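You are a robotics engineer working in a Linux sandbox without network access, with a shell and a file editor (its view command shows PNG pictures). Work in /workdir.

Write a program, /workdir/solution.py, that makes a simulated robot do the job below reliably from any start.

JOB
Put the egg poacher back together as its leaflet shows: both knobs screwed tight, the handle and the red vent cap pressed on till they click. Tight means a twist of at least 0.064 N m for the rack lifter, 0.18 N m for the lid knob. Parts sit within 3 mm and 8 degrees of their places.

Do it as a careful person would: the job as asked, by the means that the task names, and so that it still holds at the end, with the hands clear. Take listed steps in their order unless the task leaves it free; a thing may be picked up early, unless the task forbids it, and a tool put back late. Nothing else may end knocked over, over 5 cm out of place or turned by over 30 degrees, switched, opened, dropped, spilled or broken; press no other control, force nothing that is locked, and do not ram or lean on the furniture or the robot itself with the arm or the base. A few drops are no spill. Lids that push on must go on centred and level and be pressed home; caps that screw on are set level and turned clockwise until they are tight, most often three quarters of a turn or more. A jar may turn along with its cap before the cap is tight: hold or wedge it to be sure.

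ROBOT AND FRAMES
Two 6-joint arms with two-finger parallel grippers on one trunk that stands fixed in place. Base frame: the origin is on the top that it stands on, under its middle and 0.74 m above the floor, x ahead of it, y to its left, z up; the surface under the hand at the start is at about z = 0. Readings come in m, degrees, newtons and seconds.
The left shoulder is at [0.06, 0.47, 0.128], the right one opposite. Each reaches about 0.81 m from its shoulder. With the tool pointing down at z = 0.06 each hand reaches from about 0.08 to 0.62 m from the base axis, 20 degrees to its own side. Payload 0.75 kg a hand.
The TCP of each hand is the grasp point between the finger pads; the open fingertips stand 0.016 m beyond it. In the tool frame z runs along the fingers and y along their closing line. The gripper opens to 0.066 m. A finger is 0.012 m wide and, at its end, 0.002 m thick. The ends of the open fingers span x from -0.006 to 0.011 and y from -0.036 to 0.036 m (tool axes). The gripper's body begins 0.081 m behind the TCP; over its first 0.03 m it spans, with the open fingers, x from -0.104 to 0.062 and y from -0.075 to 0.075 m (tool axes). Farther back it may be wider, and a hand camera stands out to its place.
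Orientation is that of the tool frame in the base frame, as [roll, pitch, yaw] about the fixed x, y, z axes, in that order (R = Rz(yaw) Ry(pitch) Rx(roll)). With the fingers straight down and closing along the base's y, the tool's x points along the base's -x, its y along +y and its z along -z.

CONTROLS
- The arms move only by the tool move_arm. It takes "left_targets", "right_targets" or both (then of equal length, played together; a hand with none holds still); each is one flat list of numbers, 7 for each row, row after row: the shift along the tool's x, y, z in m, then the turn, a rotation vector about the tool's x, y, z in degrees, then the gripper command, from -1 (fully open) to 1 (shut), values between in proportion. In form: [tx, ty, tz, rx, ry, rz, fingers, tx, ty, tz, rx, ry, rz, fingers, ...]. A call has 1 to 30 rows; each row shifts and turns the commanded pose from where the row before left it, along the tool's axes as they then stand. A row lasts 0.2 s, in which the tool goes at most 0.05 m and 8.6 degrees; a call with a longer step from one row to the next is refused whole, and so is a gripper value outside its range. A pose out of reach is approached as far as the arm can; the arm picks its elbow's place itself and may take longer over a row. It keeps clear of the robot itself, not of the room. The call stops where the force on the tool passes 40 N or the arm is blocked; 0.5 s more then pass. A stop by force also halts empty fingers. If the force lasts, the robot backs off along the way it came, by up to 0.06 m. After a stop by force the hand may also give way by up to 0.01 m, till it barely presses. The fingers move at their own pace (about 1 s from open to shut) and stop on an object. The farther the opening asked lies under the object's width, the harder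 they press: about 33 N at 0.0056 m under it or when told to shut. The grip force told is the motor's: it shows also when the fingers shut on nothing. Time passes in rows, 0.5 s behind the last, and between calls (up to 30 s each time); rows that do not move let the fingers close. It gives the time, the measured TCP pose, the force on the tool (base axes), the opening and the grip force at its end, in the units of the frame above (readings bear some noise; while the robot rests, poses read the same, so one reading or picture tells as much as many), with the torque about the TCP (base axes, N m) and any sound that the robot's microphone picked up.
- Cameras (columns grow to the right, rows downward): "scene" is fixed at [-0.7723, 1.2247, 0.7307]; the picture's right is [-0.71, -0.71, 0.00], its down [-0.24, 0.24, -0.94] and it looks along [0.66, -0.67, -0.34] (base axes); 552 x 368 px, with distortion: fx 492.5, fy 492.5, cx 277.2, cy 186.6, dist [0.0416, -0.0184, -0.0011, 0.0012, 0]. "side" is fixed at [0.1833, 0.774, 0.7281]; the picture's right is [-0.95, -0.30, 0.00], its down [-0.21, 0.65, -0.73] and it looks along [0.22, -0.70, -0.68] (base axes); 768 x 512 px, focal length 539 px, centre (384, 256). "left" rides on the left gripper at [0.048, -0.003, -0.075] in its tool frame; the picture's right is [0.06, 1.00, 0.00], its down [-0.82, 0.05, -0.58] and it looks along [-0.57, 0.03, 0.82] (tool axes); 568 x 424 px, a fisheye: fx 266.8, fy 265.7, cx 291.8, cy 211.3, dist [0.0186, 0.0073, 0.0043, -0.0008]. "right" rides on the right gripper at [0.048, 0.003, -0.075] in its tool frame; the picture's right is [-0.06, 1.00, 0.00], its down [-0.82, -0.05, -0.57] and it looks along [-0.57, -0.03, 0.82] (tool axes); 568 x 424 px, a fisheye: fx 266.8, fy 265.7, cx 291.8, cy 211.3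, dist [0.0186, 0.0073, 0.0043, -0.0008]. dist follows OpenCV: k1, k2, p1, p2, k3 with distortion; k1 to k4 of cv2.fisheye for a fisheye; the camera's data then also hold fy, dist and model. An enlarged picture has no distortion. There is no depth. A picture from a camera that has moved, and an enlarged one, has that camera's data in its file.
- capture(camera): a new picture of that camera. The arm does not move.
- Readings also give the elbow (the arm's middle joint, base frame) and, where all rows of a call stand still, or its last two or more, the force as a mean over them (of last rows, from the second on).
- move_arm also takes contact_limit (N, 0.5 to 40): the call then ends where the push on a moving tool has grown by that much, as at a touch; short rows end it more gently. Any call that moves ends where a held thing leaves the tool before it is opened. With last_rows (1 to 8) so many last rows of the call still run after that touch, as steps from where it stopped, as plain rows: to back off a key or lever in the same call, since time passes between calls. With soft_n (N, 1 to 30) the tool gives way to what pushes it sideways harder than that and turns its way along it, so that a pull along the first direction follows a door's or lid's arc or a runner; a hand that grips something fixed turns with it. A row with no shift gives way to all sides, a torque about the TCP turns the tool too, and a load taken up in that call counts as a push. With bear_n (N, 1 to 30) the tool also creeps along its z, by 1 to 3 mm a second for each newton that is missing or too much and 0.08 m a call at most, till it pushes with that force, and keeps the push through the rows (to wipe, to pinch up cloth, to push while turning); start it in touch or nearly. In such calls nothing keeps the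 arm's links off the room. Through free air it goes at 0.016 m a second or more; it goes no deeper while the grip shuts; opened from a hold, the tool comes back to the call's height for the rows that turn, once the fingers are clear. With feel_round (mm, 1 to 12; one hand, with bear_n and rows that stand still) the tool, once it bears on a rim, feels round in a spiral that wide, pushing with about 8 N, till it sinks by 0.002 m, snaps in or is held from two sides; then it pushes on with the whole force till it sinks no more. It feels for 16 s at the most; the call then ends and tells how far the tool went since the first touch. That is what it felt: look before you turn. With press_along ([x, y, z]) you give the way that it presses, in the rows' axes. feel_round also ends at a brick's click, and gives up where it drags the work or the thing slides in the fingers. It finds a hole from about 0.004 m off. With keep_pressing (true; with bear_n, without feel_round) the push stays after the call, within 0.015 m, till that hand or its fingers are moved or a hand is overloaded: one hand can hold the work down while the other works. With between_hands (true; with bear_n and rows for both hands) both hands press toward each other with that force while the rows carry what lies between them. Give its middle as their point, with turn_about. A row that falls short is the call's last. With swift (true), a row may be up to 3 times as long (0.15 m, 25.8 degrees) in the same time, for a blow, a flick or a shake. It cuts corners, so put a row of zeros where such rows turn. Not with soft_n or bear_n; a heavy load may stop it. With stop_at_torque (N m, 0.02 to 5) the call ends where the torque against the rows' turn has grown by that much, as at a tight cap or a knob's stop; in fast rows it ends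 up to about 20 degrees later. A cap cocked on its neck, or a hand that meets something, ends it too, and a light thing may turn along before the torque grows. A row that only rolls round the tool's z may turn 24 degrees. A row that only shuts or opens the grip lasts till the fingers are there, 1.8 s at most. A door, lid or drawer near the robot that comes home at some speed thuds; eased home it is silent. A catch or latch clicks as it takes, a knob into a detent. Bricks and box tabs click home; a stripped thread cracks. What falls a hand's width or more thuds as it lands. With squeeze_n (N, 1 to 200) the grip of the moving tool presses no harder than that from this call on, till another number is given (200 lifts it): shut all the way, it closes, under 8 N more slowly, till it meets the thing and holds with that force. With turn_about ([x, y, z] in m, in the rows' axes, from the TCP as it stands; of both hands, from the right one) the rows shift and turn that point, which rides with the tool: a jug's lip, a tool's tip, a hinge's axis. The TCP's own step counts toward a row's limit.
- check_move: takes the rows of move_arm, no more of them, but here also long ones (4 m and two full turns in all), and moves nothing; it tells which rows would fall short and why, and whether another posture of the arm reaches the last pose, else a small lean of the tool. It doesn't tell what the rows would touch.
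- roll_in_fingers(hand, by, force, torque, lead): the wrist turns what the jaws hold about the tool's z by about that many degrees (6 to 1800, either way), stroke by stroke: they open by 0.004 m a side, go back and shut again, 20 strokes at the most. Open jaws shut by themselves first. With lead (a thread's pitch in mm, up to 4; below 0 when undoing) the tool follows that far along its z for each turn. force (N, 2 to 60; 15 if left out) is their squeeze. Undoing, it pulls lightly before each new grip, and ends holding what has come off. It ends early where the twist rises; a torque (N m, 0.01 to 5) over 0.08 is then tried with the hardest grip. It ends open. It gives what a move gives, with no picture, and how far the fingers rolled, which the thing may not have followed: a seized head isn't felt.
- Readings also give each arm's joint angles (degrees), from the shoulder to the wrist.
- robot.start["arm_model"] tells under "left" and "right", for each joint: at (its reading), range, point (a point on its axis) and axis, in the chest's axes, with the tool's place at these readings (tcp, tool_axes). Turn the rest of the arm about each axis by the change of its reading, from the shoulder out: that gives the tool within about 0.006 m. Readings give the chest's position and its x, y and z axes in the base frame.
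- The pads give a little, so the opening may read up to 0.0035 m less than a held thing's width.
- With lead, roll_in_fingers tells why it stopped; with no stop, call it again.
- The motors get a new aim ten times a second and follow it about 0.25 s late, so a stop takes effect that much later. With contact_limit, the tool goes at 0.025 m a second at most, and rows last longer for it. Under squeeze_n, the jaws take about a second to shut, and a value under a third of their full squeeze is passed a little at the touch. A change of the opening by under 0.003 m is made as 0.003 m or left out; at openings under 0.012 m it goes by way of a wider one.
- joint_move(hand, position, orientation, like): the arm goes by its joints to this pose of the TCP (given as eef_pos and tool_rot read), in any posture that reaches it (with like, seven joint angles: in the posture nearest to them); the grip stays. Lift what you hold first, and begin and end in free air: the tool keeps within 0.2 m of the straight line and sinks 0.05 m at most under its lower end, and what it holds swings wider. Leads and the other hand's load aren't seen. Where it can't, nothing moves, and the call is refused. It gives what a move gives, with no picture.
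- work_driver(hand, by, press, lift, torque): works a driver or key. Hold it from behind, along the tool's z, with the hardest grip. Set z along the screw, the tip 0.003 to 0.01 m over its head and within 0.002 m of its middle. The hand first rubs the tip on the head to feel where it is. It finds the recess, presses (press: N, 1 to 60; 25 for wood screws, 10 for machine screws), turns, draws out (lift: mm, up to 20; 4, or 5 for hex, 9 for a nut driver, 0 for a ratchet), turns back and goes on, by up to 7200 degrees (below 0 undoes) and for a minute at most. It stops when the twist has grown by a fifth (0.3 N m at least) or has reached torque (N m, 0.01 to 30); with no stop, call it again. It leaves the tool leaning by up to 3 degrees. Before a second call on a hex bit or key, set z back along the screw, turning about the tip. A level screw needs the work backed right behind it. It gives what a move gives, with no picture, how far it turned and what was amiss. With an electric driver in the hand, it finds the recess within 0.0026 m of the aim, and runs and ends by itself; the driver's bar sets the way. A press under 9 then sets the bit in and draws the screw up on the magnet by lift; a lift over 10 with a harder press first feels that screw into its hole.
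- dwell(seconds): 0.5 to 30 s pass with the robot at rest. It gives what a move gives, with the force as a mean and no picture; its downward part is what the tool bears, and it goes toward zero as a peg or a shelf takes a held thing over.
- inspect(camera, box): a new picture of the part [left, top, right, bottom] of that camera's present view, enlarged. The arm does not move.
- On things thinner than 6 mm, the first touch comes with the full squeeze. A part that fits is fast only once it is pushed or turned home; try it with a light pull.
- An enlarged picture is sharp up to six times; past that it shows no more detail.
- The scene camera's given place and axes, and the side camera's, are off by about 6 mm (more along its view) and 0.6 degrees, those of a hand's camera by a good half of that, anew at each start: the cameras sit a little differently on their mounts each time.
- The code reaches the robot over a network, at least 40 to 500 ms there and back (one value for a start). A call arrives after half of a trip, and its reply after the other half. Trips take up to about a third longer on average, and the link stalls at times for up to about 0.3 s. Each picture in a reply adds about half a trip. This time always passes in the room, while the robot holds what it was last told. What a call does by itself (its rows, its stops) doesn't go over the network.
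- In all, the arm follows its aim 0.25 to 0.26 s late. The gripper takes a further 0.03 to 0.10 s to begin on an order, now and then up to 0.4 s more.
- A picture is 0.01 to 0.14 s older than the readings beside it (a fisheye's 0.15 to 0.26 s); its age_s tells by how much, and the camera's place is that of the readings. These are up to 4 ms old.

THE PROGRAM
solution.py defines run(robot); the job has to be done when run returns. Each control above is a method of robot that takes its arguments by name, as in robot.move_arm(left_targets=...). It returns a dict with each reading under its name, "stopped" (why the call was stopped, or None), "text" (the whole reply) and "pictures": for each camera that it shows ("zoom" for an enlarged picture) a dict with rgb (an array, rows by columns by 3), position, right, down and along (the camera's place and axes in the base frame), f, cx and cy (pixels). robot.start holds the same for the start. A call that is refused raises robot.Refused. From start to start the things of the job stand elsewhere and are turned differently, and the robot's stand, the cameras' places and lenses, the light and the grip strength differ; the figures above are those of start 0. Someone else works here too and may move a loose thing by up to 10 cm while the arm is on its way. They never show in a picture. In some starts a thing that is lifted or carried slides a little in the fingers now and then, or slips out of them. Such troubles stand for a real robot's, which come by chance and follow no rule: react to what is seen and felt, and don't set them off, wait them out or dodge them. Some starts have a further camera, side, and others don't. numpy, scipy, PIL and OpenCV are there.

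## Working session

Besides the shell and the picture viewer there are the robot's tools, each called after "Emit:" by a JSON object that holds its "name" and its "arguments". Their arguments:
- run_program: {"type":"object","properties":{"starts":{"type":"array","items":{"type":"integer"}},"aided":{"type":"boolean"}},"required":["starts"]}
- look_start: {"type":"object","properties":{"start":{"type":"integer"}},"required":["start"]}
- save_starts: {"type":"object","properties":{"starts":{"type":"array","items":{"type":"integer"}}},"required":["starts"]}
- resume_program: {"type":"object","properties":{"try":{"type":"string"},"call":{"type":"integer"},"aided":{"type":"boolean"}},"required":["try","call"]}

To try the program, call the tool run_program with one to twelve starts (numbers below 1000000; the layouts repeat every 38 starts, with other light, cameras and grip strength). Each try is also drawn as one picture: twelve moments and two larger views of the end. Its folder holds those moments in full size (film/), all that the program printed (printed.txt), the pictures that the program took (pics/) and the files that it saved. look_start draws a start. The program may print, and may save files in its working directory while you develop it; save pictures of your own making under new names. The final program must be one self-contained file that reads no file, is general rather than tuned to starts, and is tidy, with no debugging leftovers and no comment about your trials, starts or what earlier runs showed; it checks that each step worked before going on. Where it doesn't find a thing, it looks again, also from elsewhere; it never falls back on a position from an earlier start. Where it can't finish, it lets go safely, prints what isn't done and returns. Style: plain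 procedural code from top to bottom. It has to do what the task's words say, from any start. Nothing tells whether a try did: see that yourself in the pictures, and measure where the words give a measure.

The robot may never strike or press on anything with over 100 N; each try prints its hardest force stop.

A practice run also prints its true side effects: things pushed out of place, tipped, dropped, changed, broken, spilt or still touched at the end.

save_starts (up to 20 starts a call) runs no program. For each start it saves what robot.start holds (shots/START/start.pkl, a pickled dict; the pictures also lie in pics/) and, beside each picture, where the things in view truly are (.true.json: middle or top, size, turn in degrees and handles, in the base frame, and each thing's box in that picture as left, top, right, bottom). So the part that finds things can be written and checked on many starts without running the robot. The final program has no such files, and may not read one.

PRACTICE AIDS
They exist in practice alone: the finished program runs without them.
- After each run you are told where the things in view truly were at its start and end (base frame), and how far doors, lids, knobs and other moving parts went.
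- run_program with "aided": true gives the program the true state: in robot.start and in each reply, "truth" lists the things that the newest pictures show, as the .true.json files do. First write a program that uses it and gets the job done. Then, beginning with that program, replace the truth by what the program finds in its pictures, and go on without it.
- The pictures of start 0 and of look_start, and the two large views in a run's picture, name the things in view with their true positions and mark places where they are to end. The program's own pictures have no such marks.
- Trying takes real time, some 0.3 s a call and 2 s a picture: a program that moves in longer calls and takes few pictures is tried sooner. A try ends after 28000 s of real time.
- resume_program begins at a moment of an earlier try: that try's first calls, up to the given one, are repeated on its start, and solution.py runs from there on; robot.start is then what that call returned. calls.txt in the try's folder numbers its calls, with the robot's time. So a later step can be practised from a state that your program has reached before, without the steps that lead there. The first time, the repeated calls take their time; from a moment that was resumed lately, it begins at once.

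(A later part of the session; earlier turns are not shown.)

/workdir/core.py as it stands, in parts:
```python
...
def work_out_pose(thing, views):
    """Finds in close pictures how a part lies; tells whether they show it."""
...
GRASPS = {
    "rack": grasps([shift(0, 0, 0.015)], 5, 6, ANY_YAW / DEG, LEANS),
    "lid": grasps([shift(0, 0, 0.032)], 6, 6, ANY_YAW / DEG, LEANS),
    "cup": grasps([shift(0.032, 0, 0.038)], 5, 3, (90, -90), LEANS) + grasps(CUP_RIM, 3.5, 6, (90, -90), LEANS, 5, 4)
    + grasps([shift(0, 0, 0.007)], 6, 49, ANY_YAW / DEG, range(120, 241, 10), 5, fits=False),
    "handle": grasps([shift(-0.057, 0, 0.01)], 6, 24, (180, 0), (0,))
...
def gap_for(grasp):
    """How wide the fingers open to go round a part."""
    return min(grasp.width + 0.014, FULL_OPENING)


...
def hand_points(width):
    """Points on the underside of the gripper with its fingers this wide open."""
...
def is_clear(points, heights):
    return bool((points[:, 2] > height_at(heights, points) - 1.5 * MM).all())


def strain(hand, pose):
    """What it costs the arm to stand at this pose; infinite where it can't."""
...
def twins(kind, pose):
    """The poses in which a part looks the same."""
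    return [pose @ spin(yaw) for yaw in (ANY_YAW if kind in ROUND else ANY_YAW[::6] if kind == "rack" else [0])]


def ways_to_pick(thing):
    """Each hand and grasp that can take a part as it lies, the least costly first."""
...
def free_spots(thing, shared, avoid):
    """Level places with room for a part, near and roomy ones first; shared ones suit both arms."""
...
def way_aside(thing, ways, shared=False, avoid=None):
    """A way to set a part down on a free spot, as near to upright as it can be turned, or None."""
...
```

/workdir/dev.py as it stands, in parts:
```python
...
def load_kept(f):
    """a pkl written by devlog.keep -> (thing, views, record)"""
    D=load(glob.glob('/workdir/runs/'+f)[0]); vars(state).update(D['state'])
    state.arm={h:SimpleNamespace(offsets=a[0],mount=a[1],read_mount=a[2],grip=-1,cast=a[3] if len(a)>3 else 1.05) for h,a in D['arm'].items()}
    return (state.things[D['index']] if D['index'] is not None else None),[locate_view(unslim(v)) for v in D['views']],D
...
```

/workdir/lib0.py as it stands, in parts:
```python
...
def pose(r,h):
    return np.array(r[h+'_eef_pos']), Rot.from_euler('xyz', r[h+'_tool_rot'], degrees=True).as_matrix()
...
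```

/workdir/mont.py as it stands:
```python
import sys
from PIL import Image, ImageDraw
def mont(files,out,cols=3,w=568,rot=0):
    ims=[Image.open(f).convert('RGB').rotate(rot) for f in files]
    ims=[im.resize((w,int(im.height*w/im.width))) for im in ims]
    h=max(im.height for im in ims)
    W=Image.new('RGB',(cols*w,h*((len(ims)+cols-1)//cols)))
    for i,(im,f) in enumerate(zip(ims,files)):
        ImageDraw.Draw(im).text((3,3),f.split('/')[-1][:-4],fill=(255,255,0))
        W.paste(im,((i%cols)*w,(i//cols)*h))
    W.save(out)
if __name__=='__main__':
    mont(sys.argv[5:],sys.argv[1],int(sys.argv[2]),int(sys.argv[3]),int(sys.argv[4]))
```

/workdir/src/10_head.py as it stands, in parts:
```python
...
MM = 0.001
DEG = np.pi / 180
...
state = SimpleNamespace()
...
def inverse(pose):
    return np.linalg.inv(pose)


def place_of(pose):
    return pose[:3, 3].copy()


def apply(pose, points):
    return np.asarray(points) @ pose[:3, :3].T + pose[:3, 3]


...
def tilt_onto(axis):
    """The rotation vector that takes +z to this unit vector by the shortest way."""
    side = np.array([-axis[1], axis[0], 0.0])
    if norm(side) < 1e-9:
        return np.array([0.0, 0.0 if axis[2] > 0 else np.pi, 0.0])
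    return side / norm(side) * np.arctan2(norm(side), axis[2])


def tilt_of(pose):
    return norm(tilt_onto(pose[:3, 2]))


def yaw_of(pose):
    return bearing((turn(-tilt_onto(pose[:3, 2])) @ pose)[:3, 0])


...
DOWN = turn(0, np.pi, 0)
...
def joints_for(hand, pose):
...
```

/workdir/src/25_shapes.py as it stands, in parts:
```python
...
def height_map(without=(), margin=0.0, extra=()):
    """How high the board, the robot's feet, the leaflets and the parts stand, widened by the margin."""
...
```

```bash
cd /workdir && cat src/70_steps.py; cat devlog.py; cat tmp/drops.py
```

```text
# ---------------------------------------------------------------- fitting the parts

def fitting(base, seat, entry, rest, press=0, twist=0, peek=(30, 0)):
    """How a part is fitted (mm): its base and its seat there, how far above the seat it first meets
    the base and where it comes to rest, the push (N) or the twist (N m) that takes it home from there,
    and the shift along the tool's x and y from which the seat shows past the part."""
    return SimpleNamespace(base=base, seat=shift(MM * np.array(seat)), entry=entry * MM, rest=rest * MM,
                           press=press, twist=twist, peek=MM * np.array([*peek, 0]))


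FITS = {
    "rack": fitting("pan", (0, 0, 28), 30, 0, peek=(0, 0)),
    "handle": fitting("pan", (178.5, 0, 36), 12, 5, press=22, peek=(-30, 45)),
    "cup": fitting("rack", (50, 0, -17.5), 27, 0),
    "lifter": fitting("rack", (0, 0, 8.5), 11, 6, twist=0.11),
    "lid": fitting("pan", (0, 0, 52), 7, 0, peek=(0, 0)),
    "cap": fitting("lid", (0, 46, 24.2), 8.5, 1, press=16),
    "guard": fitting("lid", (0, 0, 22.3), 17.5, 0),
    "knob": fitting("lid", (0, 0, 30.3), 10, 5, twist=0.27),
}
PAN_REACH = 0.548               # the pan's axis must be this near the right shoulder for screwing


def bear_down(hand, rows, force, rotate=(0, 0, 0), **options):
    nudge(hand, np.zeros(3), rotate, rows, bear_n=force, press_along=[float(x) for x in -tool(hand)[2, :3]], **options)


def offer(hand, base, seat):
    """Slides the part in the fingers onto its seat, as far as it goes freely."""
    thing = state.load
    how = FITS[thing.kind]

    def goal(above):
        return shift(0, 0, above) @ levelled(base.pose) @ seat @ inverse(state.in_hand)

    for _ in range(3):
        hovers = [shift(goal(0)[:3, :3] @ (how.peek * [1, side, 1]) * LEVEL) @ goal(how.entry + 0.03) for side in (1, -1)]
        travel(hand, min(hovers, key=lambda pose: strain(hand, pose)))
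        refit_held(hand)
        wide = thing.kind in ("rack", "lid", "cup")
        view = look_at(hand, apply(goal(0), state.grasp.on_tool), 0.15 if wide else 0.075)
        if refit(base, [past_load(view)], side=3 * MM, height=1.5 * MM, yaw=2 * DEG) < 0.33:
            raise Trouble(f"the {base.kind} is no longer where it was")
        move(hand, goal(how.entry + 0.02), tries=1)
        centre_on(hand, goal(0), within=1 * MM)
        sink_to(hand, goal(how.entry + 5 * MM))
        refit_held(hand)
        centre_on(hand, goal(0), within=1 * MM if wide else 0.4 * MM)
        by, rotate = correction(hand, goal(0))
        if norm(by[:2]) > 4 * MM or norm(rotate) > 5 * DEG:
            raise Trouble(f"the {thing.kind} could not be lined up with its seat")
        state.heard = ""
        end = goal(how.rest + state.grasp.drop)
        enough = max(2.5 * MM, 0.3 * (how.entry - how.rest))
        sink_to(hand, end)
        if height_over(hand, end) > enough and thing.kind not in STEEL:
            relax(hand)
            bear_down(hand, 2, 10, feel_round=3)
        if height_over(hand, end) < enough:
            return
        relax(hand)
        rise(hand, 0.02)
    raise Trouble(f"the {thing.kind} did not go onto the {base.kind}")


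def press_home(hand, seated):
    """Presses the part in the fingers down till it clicks; the push bends the wrist, so it is levelled and rocked."""
    kind, goal = state.load.kind, seated @ inverse(state.in_hand)
    bear_down(hand, 10, FITS[kind].press)
    rocks = [np.zeros(3)] * 4 + [1.2 * DEG * heading(way) for way in ANY_YAW[::4]]
    for rock, force in zip(rocks, np.linspace(FITS[kind].press, 30, len(rocks))):
        if "snap" not in state.heard:
            bear_down(hand, 5, float(force), 1.5 * (correction(hand, goal)[1] + rock) * LEVEL)
    relax(hand)
    if "snap" not in state.heard:
        raise Trouble(f"the {kind} did not click")


def check_seat(hand, thing, base, seat):
    """Looks whether a part that has been let go sits where it should."""
    view = look_at(hand, middle_of(thing), max(RADIUS[thing.kind] + 0.03, 0.08))
    thing.pose = base.pose @ seat
    if thing.kind != "lid":
        refit(base, [view], side=3 * MM, yaw=1 * DEG)
        thing.pose = base.pose @ seat
    share = refit(thing, [view], side=3 * MM, height=2.5 * MM, tilt=2 * DEG)
    miss = inverse(levelled(base.pose) @ seat) @ thing.pose
    if (share < 0.4 or norm(place_of(miss)[:2]) > 5 * MM or miss[2, 3] > 4 * MM
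            or tilt_of(miss) * RADIUS[thing.kind] > 3 * MM):
        raise Trouble(f"the {thing.kind} does not sit right")


def fit_part(thing, seats):
    """One attempt to take a loose part to one of these seats; tells whether it is there now."""
    how = FITS[thing.kind]
    base = the(how.base)
    examine(thing)
    way = best_way([way for way in ways_to_pick(thing) if way.grasp.fits], [base.pose @ seat for seat in seats])
    if way is None:
        make_way(thing, shared=True)
        return False
    seat = inverse(base.pose) @ way.goal
    pick(thing, way)
    offer(way.hand, base, seat)
    if how.press:
        press_home(way.hand, levelled(base.pose) @ seat)
    let_go(way.hand, 0.009 if thing.kind == "cup" else 0.02)
    if how.press:
        thing.pose = base.pose @ seat
    else:
        check_seat(way.hand, thing, base, shift(0, 0, how.rest) @ seat)
    thing.base = base
    return True


def persist(what, attempt, *arguments):
    """Repeats an attempt till it tells of success, clearing up after each trouble."""
    troubles, shaken = 0, False
    for _ in range(12):
        try:
            if shaken:
                shaken = False
                examine(the("lid") if the("lid").base else the("pan"))
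            if attempt(*arguments):
                return
        except Trouble as trouble:
            print(f"{what}: {trouble}")
            free_the_hand()
            troubles, shaken = troubles + 1, True
            if troubles == 5:
                break
    raise Trouble(f"{what} could not be done")


def install(kind, thing=None, seat=None):
    seats = twins(kind, FITS[kind].seat if seat is None else seat)
    persist(f"fitting the {kind}", fit_part, thing or the(kind), seats)


# ---------------------------------------------------------------- moving the pan

def in_the_way(goal):
    """The room that the pan and its handle need to stand at the goal, and the parts in that room."""
    pan = the("pan")
    path = [make_thing("pan", shift(t * (place_of(goal) - place_of(pan.pose))) @ pan.pose) for t in (0.3, 0.65, 1)]
    room = path + [make_thing("handle", goal @ FITS["handle"].seat)]
    blockers = []
    for thing in loose():
        tall = height_map(state.things, extra=path if thing.kind == "handle" else room) > 0.045
        near = CELL * cv2.distanceTransform((~tall | (height_map(state.things) > 0.045)).astype(np.uint8), cv2.DIST_L2, 5)
        if height_at(near, apply(thing.pose, POINTS[thing.kind])).min() < 6 * MM or height_at(near, middle_of(thing)) < 0.032:
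            blockers.append(thing)
    return room, blockers


def pan_goal():
    """Where the right arm can turn the knobs: near the pan's place, with little in the way."""
    pan = the("pan")
    out = (place_of(pan.pose) - SHOULDER["right"]) * LEVEL
    if 0.4 < norm(out) < PAN_REACH + 6 * MM:
        return pan.pose
    steps = [PAN_REACH * heading(bearing(out) + swing * DEG) - out for swing in (0, 1, -1, 2, -2, 3, -3)]
    best = min(steps, key=lambda step: norm(step) / 0.015 + len(in_the_way(shift(step) @ pan.pose)[1]))
    return shift(best) @ pan.pose


def drag_pan(goal):
    """Pinches the pan's rim and draws it to the goal."""
    pan, hand = the("pan"), "right"
    step = place_of(goal) - place_of(pan.pose)
    way = heading(bearing(step))
    pinch = min((tool_at(0.0965 * way + [0, 0, 0.052], bearing(way) + side * np.pi / 2) @ shift(-0.0035, 0, -0.011)
                 for side in (1, -1)), key=lambda pose: strain(hand, shift(place_of(pan.pose)) @ pose))
    travel(hand, shift(place_of(pan.pose) + [0, 0, 0.045]) @ pinch)
    if refit(pan, [look(hand)], side=3 * MM, yaw=1 * DEG) < 0.3:
        raise Trouble("the pan is no longer where it was")
    set_fingers(hand, 0.02)
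    start = shift(place_of(pan.pose)) @ pinch
    centre_on(hand, start, within=1.5 * MM)
    sink_to(hand, start)
    set_fingers(hand, 0)
    start = tool(hand)
    for _ in range(20):
        by = correction(hand, shift(step) @ start)[0]
        if norm(by[:2]) < 2 * MM or not nudge(hand, by * min(1, 0.012 / norm(by)), rows=2):
            break
    set_pose(pan, shift((place_of(tool(hand)) - place_of(start)) * LEVEL) @ pan.pose)
    relax(hand)
    set_fingers(hand, 0.02)
    rise(hand, 0.04)


def place_pan():
    """One round of clearing the pan's way and drawing it into reach; tells whether it stands there."""
    examine(the("pan"), "right")
    goal = pan_goal()
    state.reserved, blockers = in_the_way(goal)
    for thing in blockers:
        examine(thing)
        if among(thing, in_the_way(goal)[1]):
            make_way(thing, shared=False)
    if in_the_way(goal)[1]:
        return False
    if goal is the("pan").pose:
        return True
    drag_pan(goal)
    return False


# ---------------------------------------------------------------- screwing

HEAD = {"lifter": (0.025, 0.021), "knob": (0.028, 0.037)}      # the TCP's height over the foot; the width
BEARING = {"lifter": 5, "knob": 9}      # the push (N) while a knob is run down
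STROKE = 255 * DEG


def stand_over(thing, roll):
    """Brings the open fingers round a knob, on its axis, with the wrist at this roll."""
    hand = "right"
    place = place_of(thing.pose) + [0, 0, HEAD[thing.kind][0]]
    if abs(wrist_roll(hand) - roll) > 10 * DEG:
        roll_to(hand, roll, 23 * DEG)
    goal = tool_at(place, yaw_of(tool(hand) @ DOWN))
    if tool(hand)[2, 3] < place[2] - 2 * MM:
        move(hand, shift(0, 0, 3 * MM) @ goal, within=3 * MM, tries=2)
    centre_on(hand, goal, within=0.8 * MM)
    sink_to(hand, goal, short=1.5 * MM, most=8)


def stroke(thing, angle, pace, force, twist):
    """Grips a knob, turns it bearing down, opens and turns back; tells whether the twist stopped it."""
    hand, count = "right", round(angle / pace)
    back = int(angle / (23.5 * DEG)) + 1
    loose_grip = grip_for(HEAD[thing.kind][1] + 0.013)
    rows = ([(np.eye(4), 1)] + [(spin(angle / count), 1)] * count + [(shift(0, 0, -3 * MM), loose_grip)]
            + [(spin(-angle / back), loose_grip)] * back)
    if play(hand, rows, bear_n=force, stop_at_torque=twist):
        return False
    reason = state.reply["stopped"]
    state.arm[hand].grip = 1
    relax(hand)
    set_fingers(hand, HEAD[thing.kind][1] + 0.013)
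    if "torque" not in reason:
        raise Trouble(f"the hand was stopped: {reason}")
    return True


def come_over(thing):
    """Brings the right hand over a knob and looks where that stands."""
    hand, base = "right", thing.base
    out = place_of(thing.pose) - SHOULDER[hand]
    take_turn(hand)
    set_fingers(hand, FULL_OPENING)
    travel(hand, tool_at(place_of(thing.pose) + [0, 0, 0.065] - 0.02 * heading(bearing(out)), bearing(out)))
    if refit(thing, [look_at(hand, middle_of(thing), 0.045)], side=3 * MM, height=0.5 * MM) < 0.4:
        raise Trouble(f"the {thing.kind} is not on the {base.kind}")
    move(hand, tool_at(place_of(thing.pose) + [0, 0, 0.05], bearing(out)), tries=1)
    set_fingers(hand, HEAD[thing.kind][1] + 0.013)


def is_tight(thing):
    """Tries a knob with a slow turn, pressing its base down firmly; tells whether that met the twist needed."""
    stand_over(thing, -30 * DEG)
    return stroke(thing, 50 * DEG, 2 * DEG, 15, FITS[thing.kind].twist)


def screw_down(thing):
    """Turns a knob till it is tight."""
    how = FITS[thing.kind]
    come_over(thing)
    lowest = (thing.base.pose @ how.seat)[2, 3]
    for _ in range(16):
        stand_over(thing, -STROKE / 2)
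        if stroke(thing, STROKE, 15 * DEG, BEARING[thing.kind], 0.8 * how.twist) and is_tight(thing):
            thing.pose[2, 3] = lowest
            rise("right", 0.035)
            return True
        thing.pose[2, 3] = max(thing.pose[2, 3] - 0.7 * MM, lowest)
    raise Trouble(f"the {thing.kind} does not get tight")


def square_up(thing):
    """Looks how a knob's base is turned to the pan; if it is off, lifts it by the knob, turns it and tightens again."""
    hand, base, pan = "right", thing.base, the("pan")
    examine(base, hand)
    examine(the("handle"), hand)
    pan.pose = shift(place_of(pan.pose)) @ spin(bearing(place_of(the("handle").pose) - place_of(base.pose)))
    off = wrap(yaw_of(base.pose) - yaw_of(pan.pose), np.pi / 2 if base.kind == "rack" else 2 * np.pi)
    if abs(off) < 3 * DEG:
        return True
    come_over(thing)
    stand_over(thing, -off / 2)
    set_fingers(hand, 0)
    start = tool(hand)
    for _ in range(8):
        if height_over(hand, start) < 1.5 * MM:
            nudge(hand, 2.5 * MM * UP)
    roll_to(hand, wrist_roll(hand) + off, 5 * DEG)
    set_pose(base, base.pose @ spin(-off))
    sink_to(hand, start @ spin(off), short=0.5 * MM, most=8)
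    relax(hand)
    set_fingers(hand, HEAD[thing.kind][1] + 0.013)
    tight = is_tight(thing)
    rise(hand, 0.035)
    if not tight:
        screw_down(thing)
    return False


def screw_on(kind):
    install(kind)
    persist(f"tightening the {kind}", screw_down, the(kind))
    persist(f"squaring the {FITS[kind].base}", square_up, the(kind))


# ---------------------------------------------------------------- the job

def install_cups():
    """The cups nearest to the right arm go into the holes farthest from the left one."""
    seats = [spin(yaw) @ FITS["cup"].seat for yaw in ANY_YAW[3::6]]
    seats.sort(key=lambda seat: -norm(place_of(the("rack").pose @ seat) - SHOULDER["left"]))
    for seat in seats:
        install("cup", min(loose("cup"), key=lambda cup: norm(middle_of(cup) - SHOULDER["right"])), seat)


def install_rack():
    examine(the("pan"), "right")
    install("rack")


def install_handle():
    persist("bringing the pan into reach", place_pan)
    install("handle")
    state.reserved = []
    examine(the("rack"), "right")


def install_lid():
    examine(the("pan"), "left")
    install("lid")


STEPS = [("finding the parts", lambda: find_all(calibrate())), ("the rack", install_rack), ("the handle", install_handle),
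         ("the cups", install_cups), ("the rack lifter", lambda: screw_on("lifter")), ("the lid", install_lid),
         ("the vent cap", lambda: install("cap")), ("the finger guard", lambda: install("guard")),
         ("the lid knob", lambda: screw_on("knob"))]


def run(robot):
    begin(robot)
    for done, (name, step) in enumerate(STEPS):
        try:
            step()
        except Trouble as trouble:
            print(f"Stopped: {trouble}. Not done: {', '.join(name for name, _ in STEPS[done:])}.")
            break
    else:
        print("The egg poacher is put together.")
    if state.working:
        travel(state.working, survey_pose(state.working, *SURVEY[-1]))


# ---- development only
import pickle, time, sys, os, traceback
np.set_printoptions(suppress=True,linewidth=220,precision=1)
_log=open('log.txt','w')
def log(*a):
    print(f"[{state.reply['time']:.0f}]",*a,file=_log); _log.flush()
def P(pose): return f"{place_of(pose)/MM} tilt{tilt_onto(pose[:3,2]*np.sign(pose[2,2]))[:2]/DEG} yaw{yaw_of(pose if pose[2,2]>0 else pose@DOWN)/DEG:.1f}{'' if pose[2,2]>0 else 'v'}"
def H(hand):
    r=state.reply; return f"{P(tool(hand))} F{r[hand+'_wrist_force']} T{r[hand+'_torque']} w{r[hand+'_width']} {r.get('stopped') or ''}"
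def slim(v):
    d=dict(vars(v)); [d.pop(k,0) for k in ('image','free','heights')]; d['rgb']=cv2.imencode('.png',v.rgb)[1]; return d
_n=[0]
def overlay(view,items):
    im=view.rgb.copy()
    for c in cv2.findContours(view.free.astype(np.uint8),cv2.RETR_LIST,cv2.CHAIN_APPROX_NONE)[0]: cv2.polylines(im,[c],True,(0,120,255),1)
    for shape,T in items:
        uv=to_pixels(view,apply(T,outline(shape,T)[0]))
        for u,v in uv[is_free(view,uv)]: cv2.circle(im,(int(u*16),int(v*16)),10,(255,0,255),-1,cv2.LINE_AA,4)
    return im
def snap(name,view,thing=None):
    items=[(s,inverse(view.camera)@o.pose) for s,o in layers_of(thing)] if thing else []
    _n[0]+=1; cv2.imwrite(f'{_n[0]:03d}_{name}.jpg',overlay(view,items)[...,::-1]); return _n[0]
def frozen(): return pickle.loads(pickle.dumps({k:v for k,v in vars(state).items() if k not in('robot','reply','arm')}))
def keep(name,thing,views,before,**more):
    pickle.dump(dict(state=before,index=next((i for i,t in enumerate(state.things) if t is thing),None),views=[slim(v) for v in views],arm={h:(a.offsets,a.mount,a.read_mount,a.cast) for h,a in state.arm.items()},truth=_last.get('truth'),**more),open(f'{_n[0]:03d}_{name}.pkl','wb'))
_last={}
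def wrap_fn(name):
    def deco(f):
        g=globals()[name]; globals()[name]=lambda *a,**k: f(g,*a,**k)
    return deco
def vs_truth(thing):
    m=apply(thing.pose,[0,0,POINTS[thing.kind][:,2].max()/2]); T=[t for t in _last.get('truth') or [] if t['name'].split()[-1]==thing.kind]
    if not T: return ''
    t=min(T,key=lambda t:norm(np.array(t['centre'])-m)); return f"true{((np.array(t['centre'])-m)/MM).round().astype(int)} t{t['tilt']}"
@wrap_fn('refit')
def _(g,thing,views,**k):
    old=thing.pose; b=frozen(); s=g(thing,views,**k); n=snap('fit_'+thing.kind,views[0],thing); keep('fit_'+thing.kind,thing,views,b,k=k)
    log(f'#{n} refit',thing.kind,f'{s:.2f}',(place_of(thing.pose)-place_of(old))/MM,'->',P(thing.pose)); return s
@wrap_fn('work_out_pose')
def _(g,thing,views):
    old=thing.pose; b=frozen(); t=time.time(); _last['yaw']=None; s=g(thing,views)
    for v in views: n=snap('exam_'+thing.kind,v,thing)
    keep('exam_'+thing.kind,thing,views,b)
    log(f'#{n} exam',thing.kind,s,_last.pop('sh',''),'key',_last['yaw'],(place_of(thing.pose)-place_of(old))/MM,'->',P(thing.pose),vs_truth(thing)); return s
@wrap_fn('has_its_colour')
def _(g,views,kind,pose): r=g(views,kind,pose); _last['sh']=f'{share_of(edge_hits(views,SHAPES[kind],pose,0.8*MM)):.2f}'+('' if r else ' COLOUR'); return r
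@wrap_fn('find_yaw')
def _(g,*a): s=g(*a); _last['yaw']=round(float(s),2); return s
@wrap_fn('find_all')
def _(g,views):
    keep('survey',None,views,frozen()); g(views)
    for t in state.things: log('found',t.kind,P(t.pose))
@wrap_fn('calibrate_joints')
def _(g,*a):
    r=g(*a); log('calibration',round(r[0],2),{h:(r[1][h][0]/DEG).round(1).tolist() for h in HANDS},P(r[2]),'cast',[round(float(a.cast),2) for a in state.arm.values()]); return r
@wrap_fn('ranked_candidates')
def _(g,kind,views,without=None):
    r=g(kind,views,without)
    if without:
        for v in views[:3]: n=snap('seek_'+kind,v)
        keep('seek_'+kind,without,views,frozen()); log(f'#{n} SEEK',kind,[(round(float(s),2),(place_of(p)/MM).round().tolist()) for s,p in r])
    return r
@wrap_fn('look_at')
def _(g,*a): _last['v']=g(*a); return _last['v']
@wrap_fn('fit_firmly')
def _(g,*a): r=g(*a); _last['share']=r[1]; return r
@wrap_fn('refit_held')
def _(g,hand):
    old=state.in_hand; thing=state.load; p=apply(inverse(old),state.grasp.on_tool); b=frozen()
    try: g(hand)
    finally:
        n=snap('held_'+thing.kind,_last['v'],thing); keep('held_'+thing.kind,thing,[_last['v']],b)
        log(f'#{n} held',thing.kind,f"{_last['share']:.2f}",(apply(state.in_hand,p)-apply(old,p))/MM,rotation_vector(state.in_hand@inverse(old))/DEG,'w',opening(hand),vs_truth(thing))
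@wrap_fn('pick')
def _(g,thing,way):
    log('PICK',thing.kind,way.hand,f'cost {way.cost:.1f} w{way.grasp.width}',P(way.start@way.grasp.pose),'=>',P(way.goal@way.grasp.pose)); g(thing,way)
@wrap_fn('sink_to')
def _(g,hand,goal,**k):
    _last['F']=[]; _last['goal']=goal; r=g(hand,goal,**k); log('  sink',r,correction(hand,goal)[0]/MM,' '.join(_last.pop('F'))); return r
@wrap_fn('nudge')
def _(g,hand,*a,**k):
    r=g(hand,*a,**k)
    if 'F' in _last: _last['F'].append(f"{-correction(hand,_last['goal'])[0][2]/MM:.0f}:{state.reply[hand+'_wrist_force'][2]:.0f}")
    return r
@wrap_fn('stroke')
def _(g,thing,*a):
    z=tool('right')[:3,3]/MM; r=g(thing,*a); log('  stroke',r,'from',z,round(wrist_roll('right')/DEG),H('right')); return r
@wrap_fn('free_the_hand')
def _(g):
    log('TROUBLE',sys.exc_info()[1],H(state.working))
    try: snap('trouble',look(state.working))
    except Trouble as t: log('   and',t)
    g()
@wrap_fn('drag_pan')
def _(g,goal): log('DRAG',(place_of(goal)-place_of(the('pan').pose))/MM); g(goal)
@wrap_fn('make_way')
def _(g,thing,shared): log('MAKE WAY',thing.kind,shared); g(thing,shared)
class Counted:
    def __init__(s,r,n=0): s.r=r; s.n=n; s.start=r.start; s.Refused=r.Refused
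    def __getattr__(s,k):
        def f(**a):
            out=getattr(s.r,k)(**a); s.n+=1
            if k in('capture','inspect'): _last['truth']=out.get('truth')
            else:
                extra=[l for l in out.get('text','').split('\n') if l and not l.startswith(('left_','right_','chest','time','stops so far','right joints','left joints'))]
                if extra: print('   call',s.n,{x:y for x,y in a.items() if 'targets' not in x and x!='press_along'},'|',' / '.join(extra).replace('; the commanded pose is now the measured one',''),file=_log)
            return out
        return f
def checkpoint(name):
    state.reply=state.robot.move_arm(right_targets=[0,0,0,0,0,0,state.arm['right'].grip])
    d={k:v for k,v in vars(state).items() if k not in('robot','reply')}; d['n']=state.robot.n
    pickle.dump(d,open(f'cp_{name}.pkl','wb')); log('CHECKPOINT',name,'call',state.robot.n)
def restore(robot,f):
    d=pickle.load(open('/workdir/runs/'+f,'rb')); state.robot=Counted(robot,d.pop('n')); vars(state).update(d); state.reply=robot.start
_run=run
_begin=begin
RESUME=LAST=None
def run(robot):
    global begin
    steps=list(STEPS)
    def wrapped(k,f):
        def step():
            t=time.time(); log('=== STEP',k,steps[k][0]); f(); checkpoint(k+1); log(f'    real {time.time()-t:.0f}s')
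        return step
    STEPS[:]=[(n,wrapped(k,f)) for k,(n,f) in enumerate(steps)]
    if LAST: STEPS[:]=STEPS[:LAST]
    if RESUME:
        STEPS[:]=STEPS[RESUME[1]:RESUME[2]]; begin=lambda r: restore(r,f'{RESUME[0]}/cp_{RESUME[1]}.pkl'); 
    else: begin=lambda r: _begin(Counted(r))
    try: _run(robot)
    except Exception: print(traceback.format_exc(),file=_log); _log.flush(); raise

def restore_kept(robot,cp,f,grips={}):
    restore(robot,cp); vars(state).update(pickle.load(open('/workdir/runs/'+f,'rb'))['state'])
    for h,g in grips.items(): state.arm[h].grip=g

# development only: open the fingers once on the way, for the kinds in DROP
DROP=dict(rack=1,handle=1,cup=4,lifter=1,lid=1,cap=1,guard=1,knob=1)
_rng=None; _dropped=[]
@wrap_fn('offer')
def _(g,hand,base,seat):
    global _rng
    thing=state.load
    if _rng is None: _rng=np.random.default_rng(int(abs(state.robot.start['left_eef_pos'][0])*1e5))
    if DROP.get(thing.kind) and not among(thing,_dropped):
        _dropped.append(thing); DROP[thing.kind]-=1
        a=tool(hand); b=shift(0,0,FITS[thing.kind].entry+0.03)@levelled(base.pose)@seat@inverse(state.in_hand)
        t=_rng.uniform(0,FAR); p=polar(hand,a)+t*(polar(hand,b)-polar(hand,a)); p[2]=max(p[2],a[2,3]-SHOULDER[hand][2]+0.05)
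        travel(hand,from_polar(hand,p)); log('DROP',thing.kind,f't={t:.2f}',P(tool(hand)@state.in_hand))
        state.load=None; set_fingers(hand,state.grasp.width+0.008); state.load=thing; set_fingers(hand,0)
    g(hand,base,seat)
@wrap_fn('persist')
def _(g,what,*a):
    try: g(what,*a)
    except Trouble as t:
        log('GAVE UP',t)
        if a[0] is fit_part:
            th=a[1]; th.base=the(FITS[th.kind].base); th.pose=th.base.pose@a[2][0]
            if th.kind in('rack','lid','lifter','knob'): raise
        else: raise
FAR=0.6
```

```bash
cd /workdir && cat dev.py | head -60; grep -n -E "TROUBLE|MAKE WAY|blocked" runs/033_start*/log.txt | cut -c1-260 | awk -F: '{c[$1]++; if (c[$1]<=6) print}'
```

```text
import pickle, glob, json, sys, time
sys.path.insert(0,'/workdir')
from core import *
import core
np.set_printoptions(suppress=True,linewidth=200,precision=2)
def load(f): return pickle.load(open(f,'rb'))
def fake(s): begin(SimpleNamespace(start=load(f'/workdir/shots/{s}/start.pkl')))
def oldview(f,h):
    p=load(f); return locate_view(make_view(h,p,p['r'][h+'_width']))
def truths(s):
    th={}
    for f in sorted(glob.glob(f'/workdir/shots/{s}/pics/*.true.json')):
        for t in json.load(open(f))['things']: th[(t['name'],tuple(t['centre']))]=t
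    return list(th.values())
def overlay(view,items,sc=1,mask=True,local=False):
    im=cv2.resize(view.rgb,None,fx=sc,fy=sc,interpolation=cv2.INTER_CUBIC)
    if mask:
        for c in cv2.findContours(cv2.resize(view.free.astype(np.uint8),None,fx=sc,fy=sc),cv2.RETR_LIST,cv2.CHAIN_APPROX_NONE)[0]: cv2.polylines(im,[c],True,(0,120,255),1)
    for shape,pose in items:
        T=pose if local else inverse(view.camera)@pose
        uv=to_pixels(view,apply(T,outline(shape,T)[0]))
        for u,v in uv[is_free(view,uv)]: cv2.circle(im,(int(((u+.5)*sc-.5)*16),int(((v+.5)*sc-.5)*16)),12,(255,0,255),-1,cv2.LINE_AA,4)
    return im
def sheet(ims,out='/workdir/tmp/a.png',cols=3,w=None):
    w=w or ims[0].shape[1]; ims=[cv2.resize(i,(w,int(i.shape[0]*w/i.shape[1])),interpolation=cv2.INTER_AREA) for i in ims]; h=max(i.shape[0] for i in ims)
    W=np.zeros((h*((len(ims)+cols-1)//cols),w*cols,3),np.uint8)
    for k,i in enumerate(ims): W[k//cols*h:k//cols*h+i.shape[0],k%cols*w:k%cols*w+w]=i
    cv2.imwrite(out,W[...,::-1])
def unslim(d):
    v=SimpleNamespace(**{**d,'heights':None}); v.image=cv2.GaussianBlur(np.sqrt(v.rgb.astype(np.float32) + 8), (0, 0), 0.7); return v
def load_survey(d,verbose=False):
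    S=load(d+'/survey.pkl'); begin(SimpleNamespace(start=S['start']))
    V=[unslim(v) for v in S['views']]; T=[unslim(v) for v in S['tips']]
    sh=[calibrate_mount(h,[v for v in V[::2]+T if v.hand==h]) for h in HANDS]
    V=[locate_view(v) for v in V]
    share,arms,board=calibrate_joints(V,state.board)
    for h in HANDS: state.arm[h].offsets,state.arm[h].mount=arms[h]
    state.board=board
    if verbose:
        print(d,np.array(sh),round(share,2),place_of(board)/MM,round(yaw_of(board)/DEG,2))
        for h in HANDS: a=state.arm[h]; print('  ',h,a.offsets/DEG,(place_of(a.mount)-place_of(a.read_mount))/MM,rotation_vector(a.mount@inverse(a.read_mount))/DEG)
    return [locate_view(v) for v in V],[locate_view(v) for v in T],S['start'].get('truth')
def load_close(d):
    S=load(d+'/close.pkl'); begin(SimpleNamespace(start=S['start']))
    for h in HANDS: state.arm[h].offsets,state.arm[h].mount=S['arm'][h]
    state.board=S['board']
    return [locate_view(unslim(v)) for v in S['views']],{k:[locate_view(unslim(v)) for v in vs] for k,vs in S['close'].items()},S['start']['truth']
def truth_pose(tr,name,k=0):
    t=sorted([t for t in tr if t['name']==name],key=lambda t:t['centre'][1])[k]
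    return shift(t['centre'][0],t['centre'][1],t['foot_top_z'][0])@spin(t['yaw']*DEG)
def truth_list(tr):
    b=[t for t in tr if t['name']=='poacher board'][0]
    off=state.board@inverse(shift(b['centre'][0],b['centre'][1],0)@spin((b['yaw']+90)*DEG)); out=[]
    for t in tr:
        k=t['name'].split()[-1]
        if k in SHAPES: out.append((k,off@shift(t['centre'][0],t['centre'][1],t['foot_top_z'][0])@spin(t['yaw']*DEG+(np.pi/2 if k=='cup' else 0))@shift(-.016 if k=='pan' else 0),t['tilt']))
    return out
def surveys():
    for s in (0,2,9,14): yield s,load_survey(f'runs/011_start{s}')[0]
    for s in (20,27): yield s,load_close(f'runs/012_start{s}')[0]
runs/033_start10/log.txt:24:[143] TROUBLE the rack slipped out of the fingers [ 274.1 -251.9   56.9] tilt[ 13.  -12.7] yaw45.2v F[-1.1, 0.0, -1.4] T[0.13, -0.16, 0.07] w0.0 stopped in row 3 (right hand): the held thing left the tool; the commanded pose is now 
runs/033_start10/log.txt:50:[304] TROUBLE the handle is no longer where it was [ 498.  -220.8   81.6] tilt[-0.1 -0.1] yaw89.3v F[-2.6, -1.7, 2.1] T[0.04, 0.11, -0.02] w0.0545 
runs/033_start11/log.txt:36:[176] MAKE WAY knob False
runs/033_start12/log.txt:83:[589] TROUBLE the cup is no longer where it was [213.5 263.3 104.6] tilt[ -5.9 -19.5] yaw-18.0v F[4.4, -8.5, -0.2] T[0.15, 0.16, 0.09] w0.0329 
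runs/033_start13/log.txt:24:   call 81 {} | the right upper arm leant on something, up to 56 N / hardest press of base, trunk or arm so far: 55 N / stopped in row 2 (right hand): the arm was blocked (upper arm on something outside)
runs/033_start13/log.txt:25:[152] TROUBLE the right arm was stopped: stopped in row 2 (right hand): the arm was blocked (upper arm on something outside); the commanded pose is now the measured one [ 279.1 -317.3  125.5] tilt[ -1.1 -20.5] yaw-2.3v F[1.4, -0.7, 
runs/033_start3/log.txt:161:[845] MAKE WAY cap True
runs/033_start3/log.txt:170:[911] MAKE WAY cap True
runs/033_start3/log.txt:179:[973] MAKE WAY cap True
runs/033_start3/log.txt:188:[1037] MAKE WAY cap True
runs/033_start3/log.txt:197:[1100] MAKE WAY cap True
runs/033_start3/log.txt:206:[1161] MAKE WAY cap True
runs/033_start4/log.txt:58:[337] TROUBLE the fingers did not close on the cup [152.4   8.8  49.5] tilt[9.7 1.5] yaw96.8v F[-0.6, 0.1, 3.4] T[-0.22, -0.02, 0.1] w0.0 
runs/033_start4/log.txt:196:[1140] TROUBLE the guard slipped out of the fingers [352.5 -40.6 171. ] tilt[10.2 -5.1] yaw59.6v F[2.9, 2.4, 0.5] T[0.0, -0.11, -0.01] w0.0 stopped in row 4 (right hand): the held thing left the tool; the commanded pose is now the m
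runs/033_start5/log.txt:23:[131] TROUBLE the fingers did not close on the rack [ 282.3 -244.7   40.8] tilt[ 14.3 -13.9] yaw45.8v F[-0.4, 0.2, 3.8] T[0.08, -0.07, 0.02] w0.0 
runs/033_start5/log.txt:48:[312] MAKE WAY handle True
runs/033_start7/log.txt:71:[470] TROUBLE the fingers did not close on the cup [261.2 123.8  54.9] tilt[18.4  8.8] yaw-63.1v F[-4.5, 7.7, 3.4] T[-0.25, 0.06, 0.01] w0.0063 
runs/033_start8/log.txt:66:[381] TROUBLE the cup does not sit right [400.8 -31.3 100. ] tilt[-13.2 -15.1] yaw14.2v F[4.1, -6.5, -4.4] T[0.08, 0.01, 0.02] w0.066 
runs/033_start8/log.txt:69:[410] MAKE WAY cup True
runs/033_start8/log.txt:78:[473] MAKE WAY cup True
runs/033_start8/log.txt:87:[536] MAKE WAY cup True
runs/033_start8/log.txt:96:[596] MAKE WAY cup True
runs/033_start8/log.txt:105:[659] MAKE WAY cup True
```

```bash
cd /workdir && python3 mont.py tmp/a.png 2 600 0 runs/033_start3/086_exam_cap.jpg runs/033_start3/087_exam_cap.jpg; ls runs/033_start3 | head -5; grep -n "exam cap" runs/033_start3/log.txt | head -3
```

```text
000_survey.pkl
001_exam_pan.jpg
002_exam_pan.jpg
002_exam_pan.pkl
003_exam_rack.jpg
160:[845] #87 exam cap True 0.98 key None [0.1 0.8 1. ] -> [327.6 464.4   0.5] tilt[-0.  0.] yaw0.2 true[-3  0  1] t0
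169:[911] #94 exam cap True 0.95 key None [-0.1 -0.3  0.2] -> [327.6 464.2   0.6] tilt[-0. -0.] yaw0.1 true[-3  0  0] t0
178:[973] #101 exam cap True 0.99 key None [ 0.2 -0.  -0.1] -> [327.8 464.2   0.5] tilt[-0.  0.] yaw1.1 true[-3  0  1] t0
```

View /workdir/tmp/a.png

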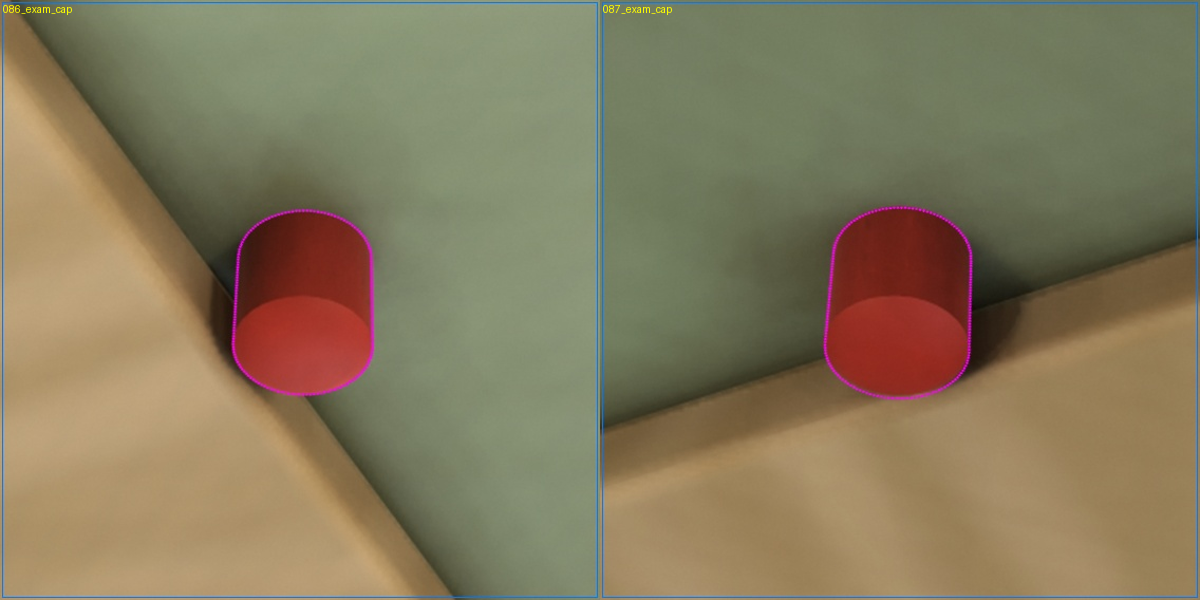

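```bash
cd /workdir && sed -n 60,100p dev.py; sed -n 14,30p runs/033_start13/log.txt | cut -c1-330
```

```text
    for s in (20,27): yield s,load_close(f'runs/012_start{s}')[0]
def unslim(d):
    d=dict(d)
    if d['rgb'].ndim<3: d['rgb']=cv2.imdecode(d['rgb'],1)
    v=SimpleNamespace(**{**d,'heights':None}); v.image=cv2.GaussianBlur(np.sqrt(v.rgb.astype(np.float32) + 8), (0, 0), 0.7); return v
def load_kept(f):
    """a pkl written by devlog.keep -> (thing, views, record)"""
    D=load(glob.glob('/workdir/runs/'+f)[0]); vars(state).update(D['state'])
    state.arm={h:SimpleNamespace(offsets=a[0],mount=a[1],read_mount=a[2],grip=-1,cast=a[3] if len(a)>3 else 1.05) for h,a in D['arm'].items()}
    return (state.things[D['index']] if D['index'] is not None else None),[locate_view(unslim(v)) for v in D['views']],D
def recalibrate(run):
    _,V,D=load_kept(run+'/000_survey.pkl'); state.board=shift(.35,0,0)
    for a in state.arm.values(): a.offsets=np.zeros(6); a.mount=a.read_mount
    F=[calibrate_mount(h,[v for v in V if v.hand==h]) for h in HANDS]; V=[locate_view(v) for v in V]
    m0={h:state.arm[h].mount for h in HANDS}
    share,arms,state.board=calibrate_joints(V,F)
    for h in HANDS: state.arm[h].offsets,state.arm[h].mount=arms[h]
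    return [locate_view(v) for v in V],F,share,m0
[76] found knob [ 495.2 -100.4   12.1] tilt[-0. -0.] yaw2.0
[99] CHECKPOINT 1 call 44
[99]     real 134s
[99] === STEP 1 the rack
[109] #2 exam pan True 0.87 key 0.8 [-0.3  2.1  0. ] -> [409.3  45.3  13.4] tilt[-0.1  0.2] yaw-89.7 true[  0 -17  -1] t0
[125] #4 exam rack True 0.59 key 0.63 [0.6 1.7 0.5] -> [ 275.1 -317.1   14.1] tilt[-0.1 -0.1] yaw43.4 true[-3 -2 -2] t0
[125] PICK rack right cost 5.7 w0.006 [ 274.6 -317.1   40.6] tilt[ -0.7 -20.1] yaw-1.6v => [409.1  45.   67.9] tilt[ 14.2 -13.9] yaw45.3v
[131] #5 refit rack 0.84 [ 1.6 -0.2 -0.3] -> [ 276.8 -317.3   13.7] tilt[-0.1  0.2] yaw43.0
[144]   sink True [-0.7 -0.4 -0.7] 34:7 24:8 12:8 5:7 3:7 1:7 1:13 1:20
[150] #6 held rack 0.62 [-0.4  0.1  0.6] [-0.4 -0.4  0. ] w 0.0047 true[-5 -3 -2] t2
   call 81 {} | the right upper arm leant on something, up to 56 N / hardest press of base, trunk or arm so far: 55 N / stopped in row 2 (right hand): the arm was blocked (upper arm on something outside)
[152] TROUBLE the right arm was stopped: stopped in row 2 (right hand): the arm was blocked (upper arm on something outside); the commanded pose is now the measured one [ 279.1 -317.3  125.5] tilt[ -1.1 -20.5] yaw-2.3v F[1.4, -0.7, 1.8] T[-0.15, 0.28, -0.17] w0.0047 stopped in row 2 (right hand): the arm was blocked (upper arm o
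   call 82 {'seconds': 0.5} | the right upper arm leant on something, up to 9 N / hardest press of base, trunk or arm so far: 55 N
   call 84 {} | the right upper arm leant on something, up to 24 N / hardest press of base, trunk or arm so far: 55 N
   call 85 {} | the right upper arm leant on something, up to 59 N / hardest press of base, trunk or arm so far: 58 N
   call 86 {} | the right upper arm leant on something, up to 65 N / hardest press of base, trunk or arm so far: 64 N
   call 87 {} | hardest press of base, trunk or arm so far: 64 N
```

```bash
cd /workdir && cat > tmp/c3.py <<'EOF'
from dev import *
thing,views,D=load_kept('033_start3/087_exam_cap.pkl')
work_out_pose(thing,views)
print(place_of(thing.pose)/MM, place_of(state.board)/MM, yaw_of(state.board)/DEG, apply(inverse(state.board),place_of(thing.pose))/MM)
ways=ways_to_pick(thing)
print(len(ways))
for w in ways[:10]: print(w.hand,round(w.cost,1),tilt_onto((w.start@w.grasp.pose@DOWN)[:3,2])/DEG,yaw_of(w.start@w.grasp.pose@DOWN)/DEG)
for m in (0,1,2):
    H=height_map([thing],m*MM); n=0;n2=0
    for g in GRASPS['cap']:
        for p in twins('cap',thing.pose):
            at=p@g.pose
            if tilt_of(at@DOWN)<45*DEG and is_clear(apply(at,hand_points(gap_for(g))),H):
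                n+=1; n2+=strain('left',at)<np.inf
    print(m,n,n2)
at=thing.pose@GRASPS['cap'][17].pose
print(joints_for('left',at)/DEG, strain('left',at))
print(way_aside(thing,ways,True))
print(free_spots(thing,True,None)[:60:3])
EOF
./py tmp/c3.py
```

```text
[327.62 464.4    0.47] [349.61  15.34   0.  ] -0.4235174372156062 [-25.31 448.89   0.47]
0
0 14 14
1 14 14
2 0 0
[ -1.18  10.61 123.65  -0.    45.75  -1.35] 0.0001078454499442994
None
[[ 0.2   0.03  0.01]
 [ 0.2   0.02  0.01]
 [ 0.21  0.    0.01]
 [ 0.23 -0.01  0.01]
 [ 0.2  -0.03  0.01]
 [ 0.2   0.05  0.01]
 [ 0.21  0.05  0.01]
 [ 0.23  0.05  0.01]
 [ 0.24  0.    0.01]
 [ 0.24  0.05  0.01]
 [ 0.21  0.06  0.01]
 [ 0.15  0.08  0.  ]
 [ 0.12  0.05  0.  ]
 [ 0.14 -0.03  0.  ]
 [ 0.12  0.03  0.  ]
 [ 0.2   0.08  0.01]
 [ 0.21  0.08  0.01]
 [ 0.12  0.    0.  ]
 [ 0.12 -0.01  0.  ]
 [ 0.26  0.06  0.01]]
```

View /workdir/start0/pics/000_scene.png

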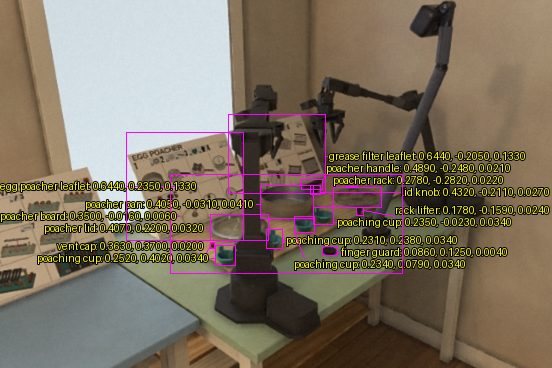

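```bash
cd /workdir && ls runs/033_start4 | grep -v -E "jpg|pkl"; for s in "4 52,62" "7 65,76" "5 18,28"; do set -- $s; echo "--- $1"; sed -n $2p runs/033_start$1/log.txt | cut -c1-230; done; grep "found cap" runs/033_start3/log.txt
```

```text
calls.txt
film
film.png
log.txt
pics
printed.txt
solution.py
--- 4
[304]     real 80s
[304] === STEP 3 the cups
[315] #27 exam cup True 0.78 key 0.88 [ 1.3 -1.   2.9] -> [120.8   2.4   2.4] tilt[-0.1  0. ] yaw7.7 true[-4  0 -2] t0
[315] PICK cup right cost 0.8 w0.003 [152.3   8.2  51.8] tilt[9.9 1.4] yaw97.7v => [435.9 -78.9  73.8] tilt[ 7.3 -6.8] yaw47.2v
[325] #28 refit cup 0.93 [ 0.2  1.4 -0.8] -> [120.9   3.7   1.6] tilt[-0.1  0.2] yaw6.7
[336]   sink True [0.  0.1 0.2] 41:6 29:5 18:4 8:5 4:6 1:5 -0:5
[337] TROUBLE the fingers did not close on the cup [152.4   8.8  49.5] tilt[9.7 1.5] yaw96.8v F[-0.6, 0.1, 3.4] T[-0.22, -0.02, 0.1] w0.0 
[356] #31 exam pan True 0.89 key 0.76 [-0.1 -0.3  0.9] -> [375.8 -24.9  13.7] tilt[-0.   0.1] yaw-88.1 true[ -4 -18  -2] t0
[367] #33 exam cup False  key None [0. 0. 0.] -> [120.9   3.7   1.6] tilt[-0.1  0.2] yaw6.7 true[-23  59  -1] t0
[383] #36 SEEK cup [(1.66, [102.0, 63.0, 2.0]), (0.4, [275.0, -13.0, 72.0]), (0.19, [32.0, -35.0, 0.0])]
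[399] #38 exam cup True 0.49 key 0.53 [-3.7  1.7 -2. ] -> [97.9 65.  -0.1] tilt[-0.   0.1] yaw8.2 true[ 0 -2  1] t0
--- 7
[428] #33 refit rack 0.67 [0.1 0.4 0.2] -> [355.   -5.1  41.3] tilt[0.3 0.2] yaw6.7
[428] #34 refit cup 0.82 [ 1.2 -0.9  0.9] -> [395.4 -36.9  24.4] tilt[-0.3 -0.7] yaw-37.6
[445] #36 exam cup True 0.56 key 0.67 [ 0.7 -0.8  3.9] -> [229.1 112.9  12. ] tilt[0. 0.] yaw26.8 true[ 6 -2  1] t0
[445] PICK cup left cost 7.3 w0.003 [260.8 121.   59.1] tilt[17.9  9. ] yaw-63.2v => [298.8 -65.3  70.8] tilt[-12.1 -15.5] yaw141.7v
[453] #37 refit cup 0.96 [-0.3  2.  -0. ] -> [228.8 115.   11.9] tilt[ 0.1 -0.3] yaw27.0
[466]   sink True [-0.2 -1.7  1.4] 36:4 27:4 15:4 7:4 2:4 2:4 -1:3
[470] TROUBLE the fingers did not close on the cup [261.2 123.8  54.9] tilt[18.4  8.8] yaw-63.1v F[-4.5, 7.7, 3.4] T[-0.25, 0.06, 0.01] w0.0063 
[487] #40 exam pan True 0.66 key 0.81 [ 0.8 -1.1  2.4] -> [353.9  -6.2  12.8] tilt[0.  0.1] yaw-87.7 true[  6 -18  -1] t0
[499] #42 exam cup True 0.55 key 0.65 [ 4.7 -1.6  0. ] -> [233.5 113.4  12. ] tilt[0. 0.] yaw29.4 true[ 7 -1  1] t0
[499] PICK cup left cost 7.3 w0.003 [264.8 122.9  59.1] tilt[17.4  9.8] yaw-60.6v => [300.5 -66.7  73.7] tilt[-12.1 -15.3] yaw142.3v
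[507] #43 refit cup 0.95 [-0.4  2.2  0.1] -> [233.1 115.6  12. ] tilt[ 0.  -0.2] yaw29.8
[518]   sink True [-0.   0.1 -0.7] 36:4 25:5 13:5 6:4 4:5 1:4
--- 5
[102] #2 exam pan True 0.91 key 0.82 [0.2 1.5 0.5] -> [408.1  20.3  13.7] tilt[0.  0.2] yaw-89.4 true[ -3 -21  -2] t0
[114] #4 exam rack True 0.64 key 0.7 [-0.1  1.9  0.1] -> [ 281.4 -245.1   13.3] tilt[-0.1  0.1] yaw90.6 true[-6 -5 -1] t0
[114] PICK rack right cost 3.0 w0.006 [ 281.1 -245.4   39.8] tilt[ 14.2 -13.9] yaw45.6v => [407.9  19.9  68.2] tilt[ 14.3 -13.8] yaw45.6v
[120] #5 refit rack 0.85 [1.2 0.4 0.7] -> [ 282.6 -244.7   13.9] tilt[-0.1  0.2] yaw90.7
[130]   sink True [-0.2 -0.5 -0.7] 36:5 25:6 12:6 6:5 3:6 1:6
[131] TROUBLE the fingers did not close on the rack [ 282.3 -244.7   40.8] tilt[ 14.3 -13.9] yaw45.8v F[-0.4, 0.2, 3.8] T[0.08, -0.07, 0.02] w0.0 
[147] #8 exam pan True 0.91 key 0.83 [ 0.  -0.1 -0.1] -> [408.2  20.2  13.6] tilt[-0.   0.1] yaw-89.5 true[ -3 -21  -2] t0
[160] #10 exam rack False  key None [0. 0. 0.] -> [ 282.6 -244.7   13.9] tilt[-0.1  0.2] yaw90.7 true[40 30 -1] t0
[182] #13 SEEK rack [(1.54, [329.0, -211.0, 14.0]), (0.89, [420.0, 11.0, 12.0]), (0.58, [270.0, -515.0, 12.0])]
[194] #15 exam rack True 0.79 key 0.78 [0.4 1.9 0.4] -> [ 329.6 -209.4   13.9] tilt[-0.3 -0.1] yaw90.5 true[-7 -6 -1] t0
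[194] PICK rack right cost 3.0 w0.006 [ 329.2 -209.6   40.5] tilt[ 14.  -14.1] yaw45.6v => [407.9  19.9  68.1] tilt[ 14.3 -13.9] yaw45.5v
[69] found cap [327.5 463.6  -0.5] tilt[-0.  0.] yaw1.2
```

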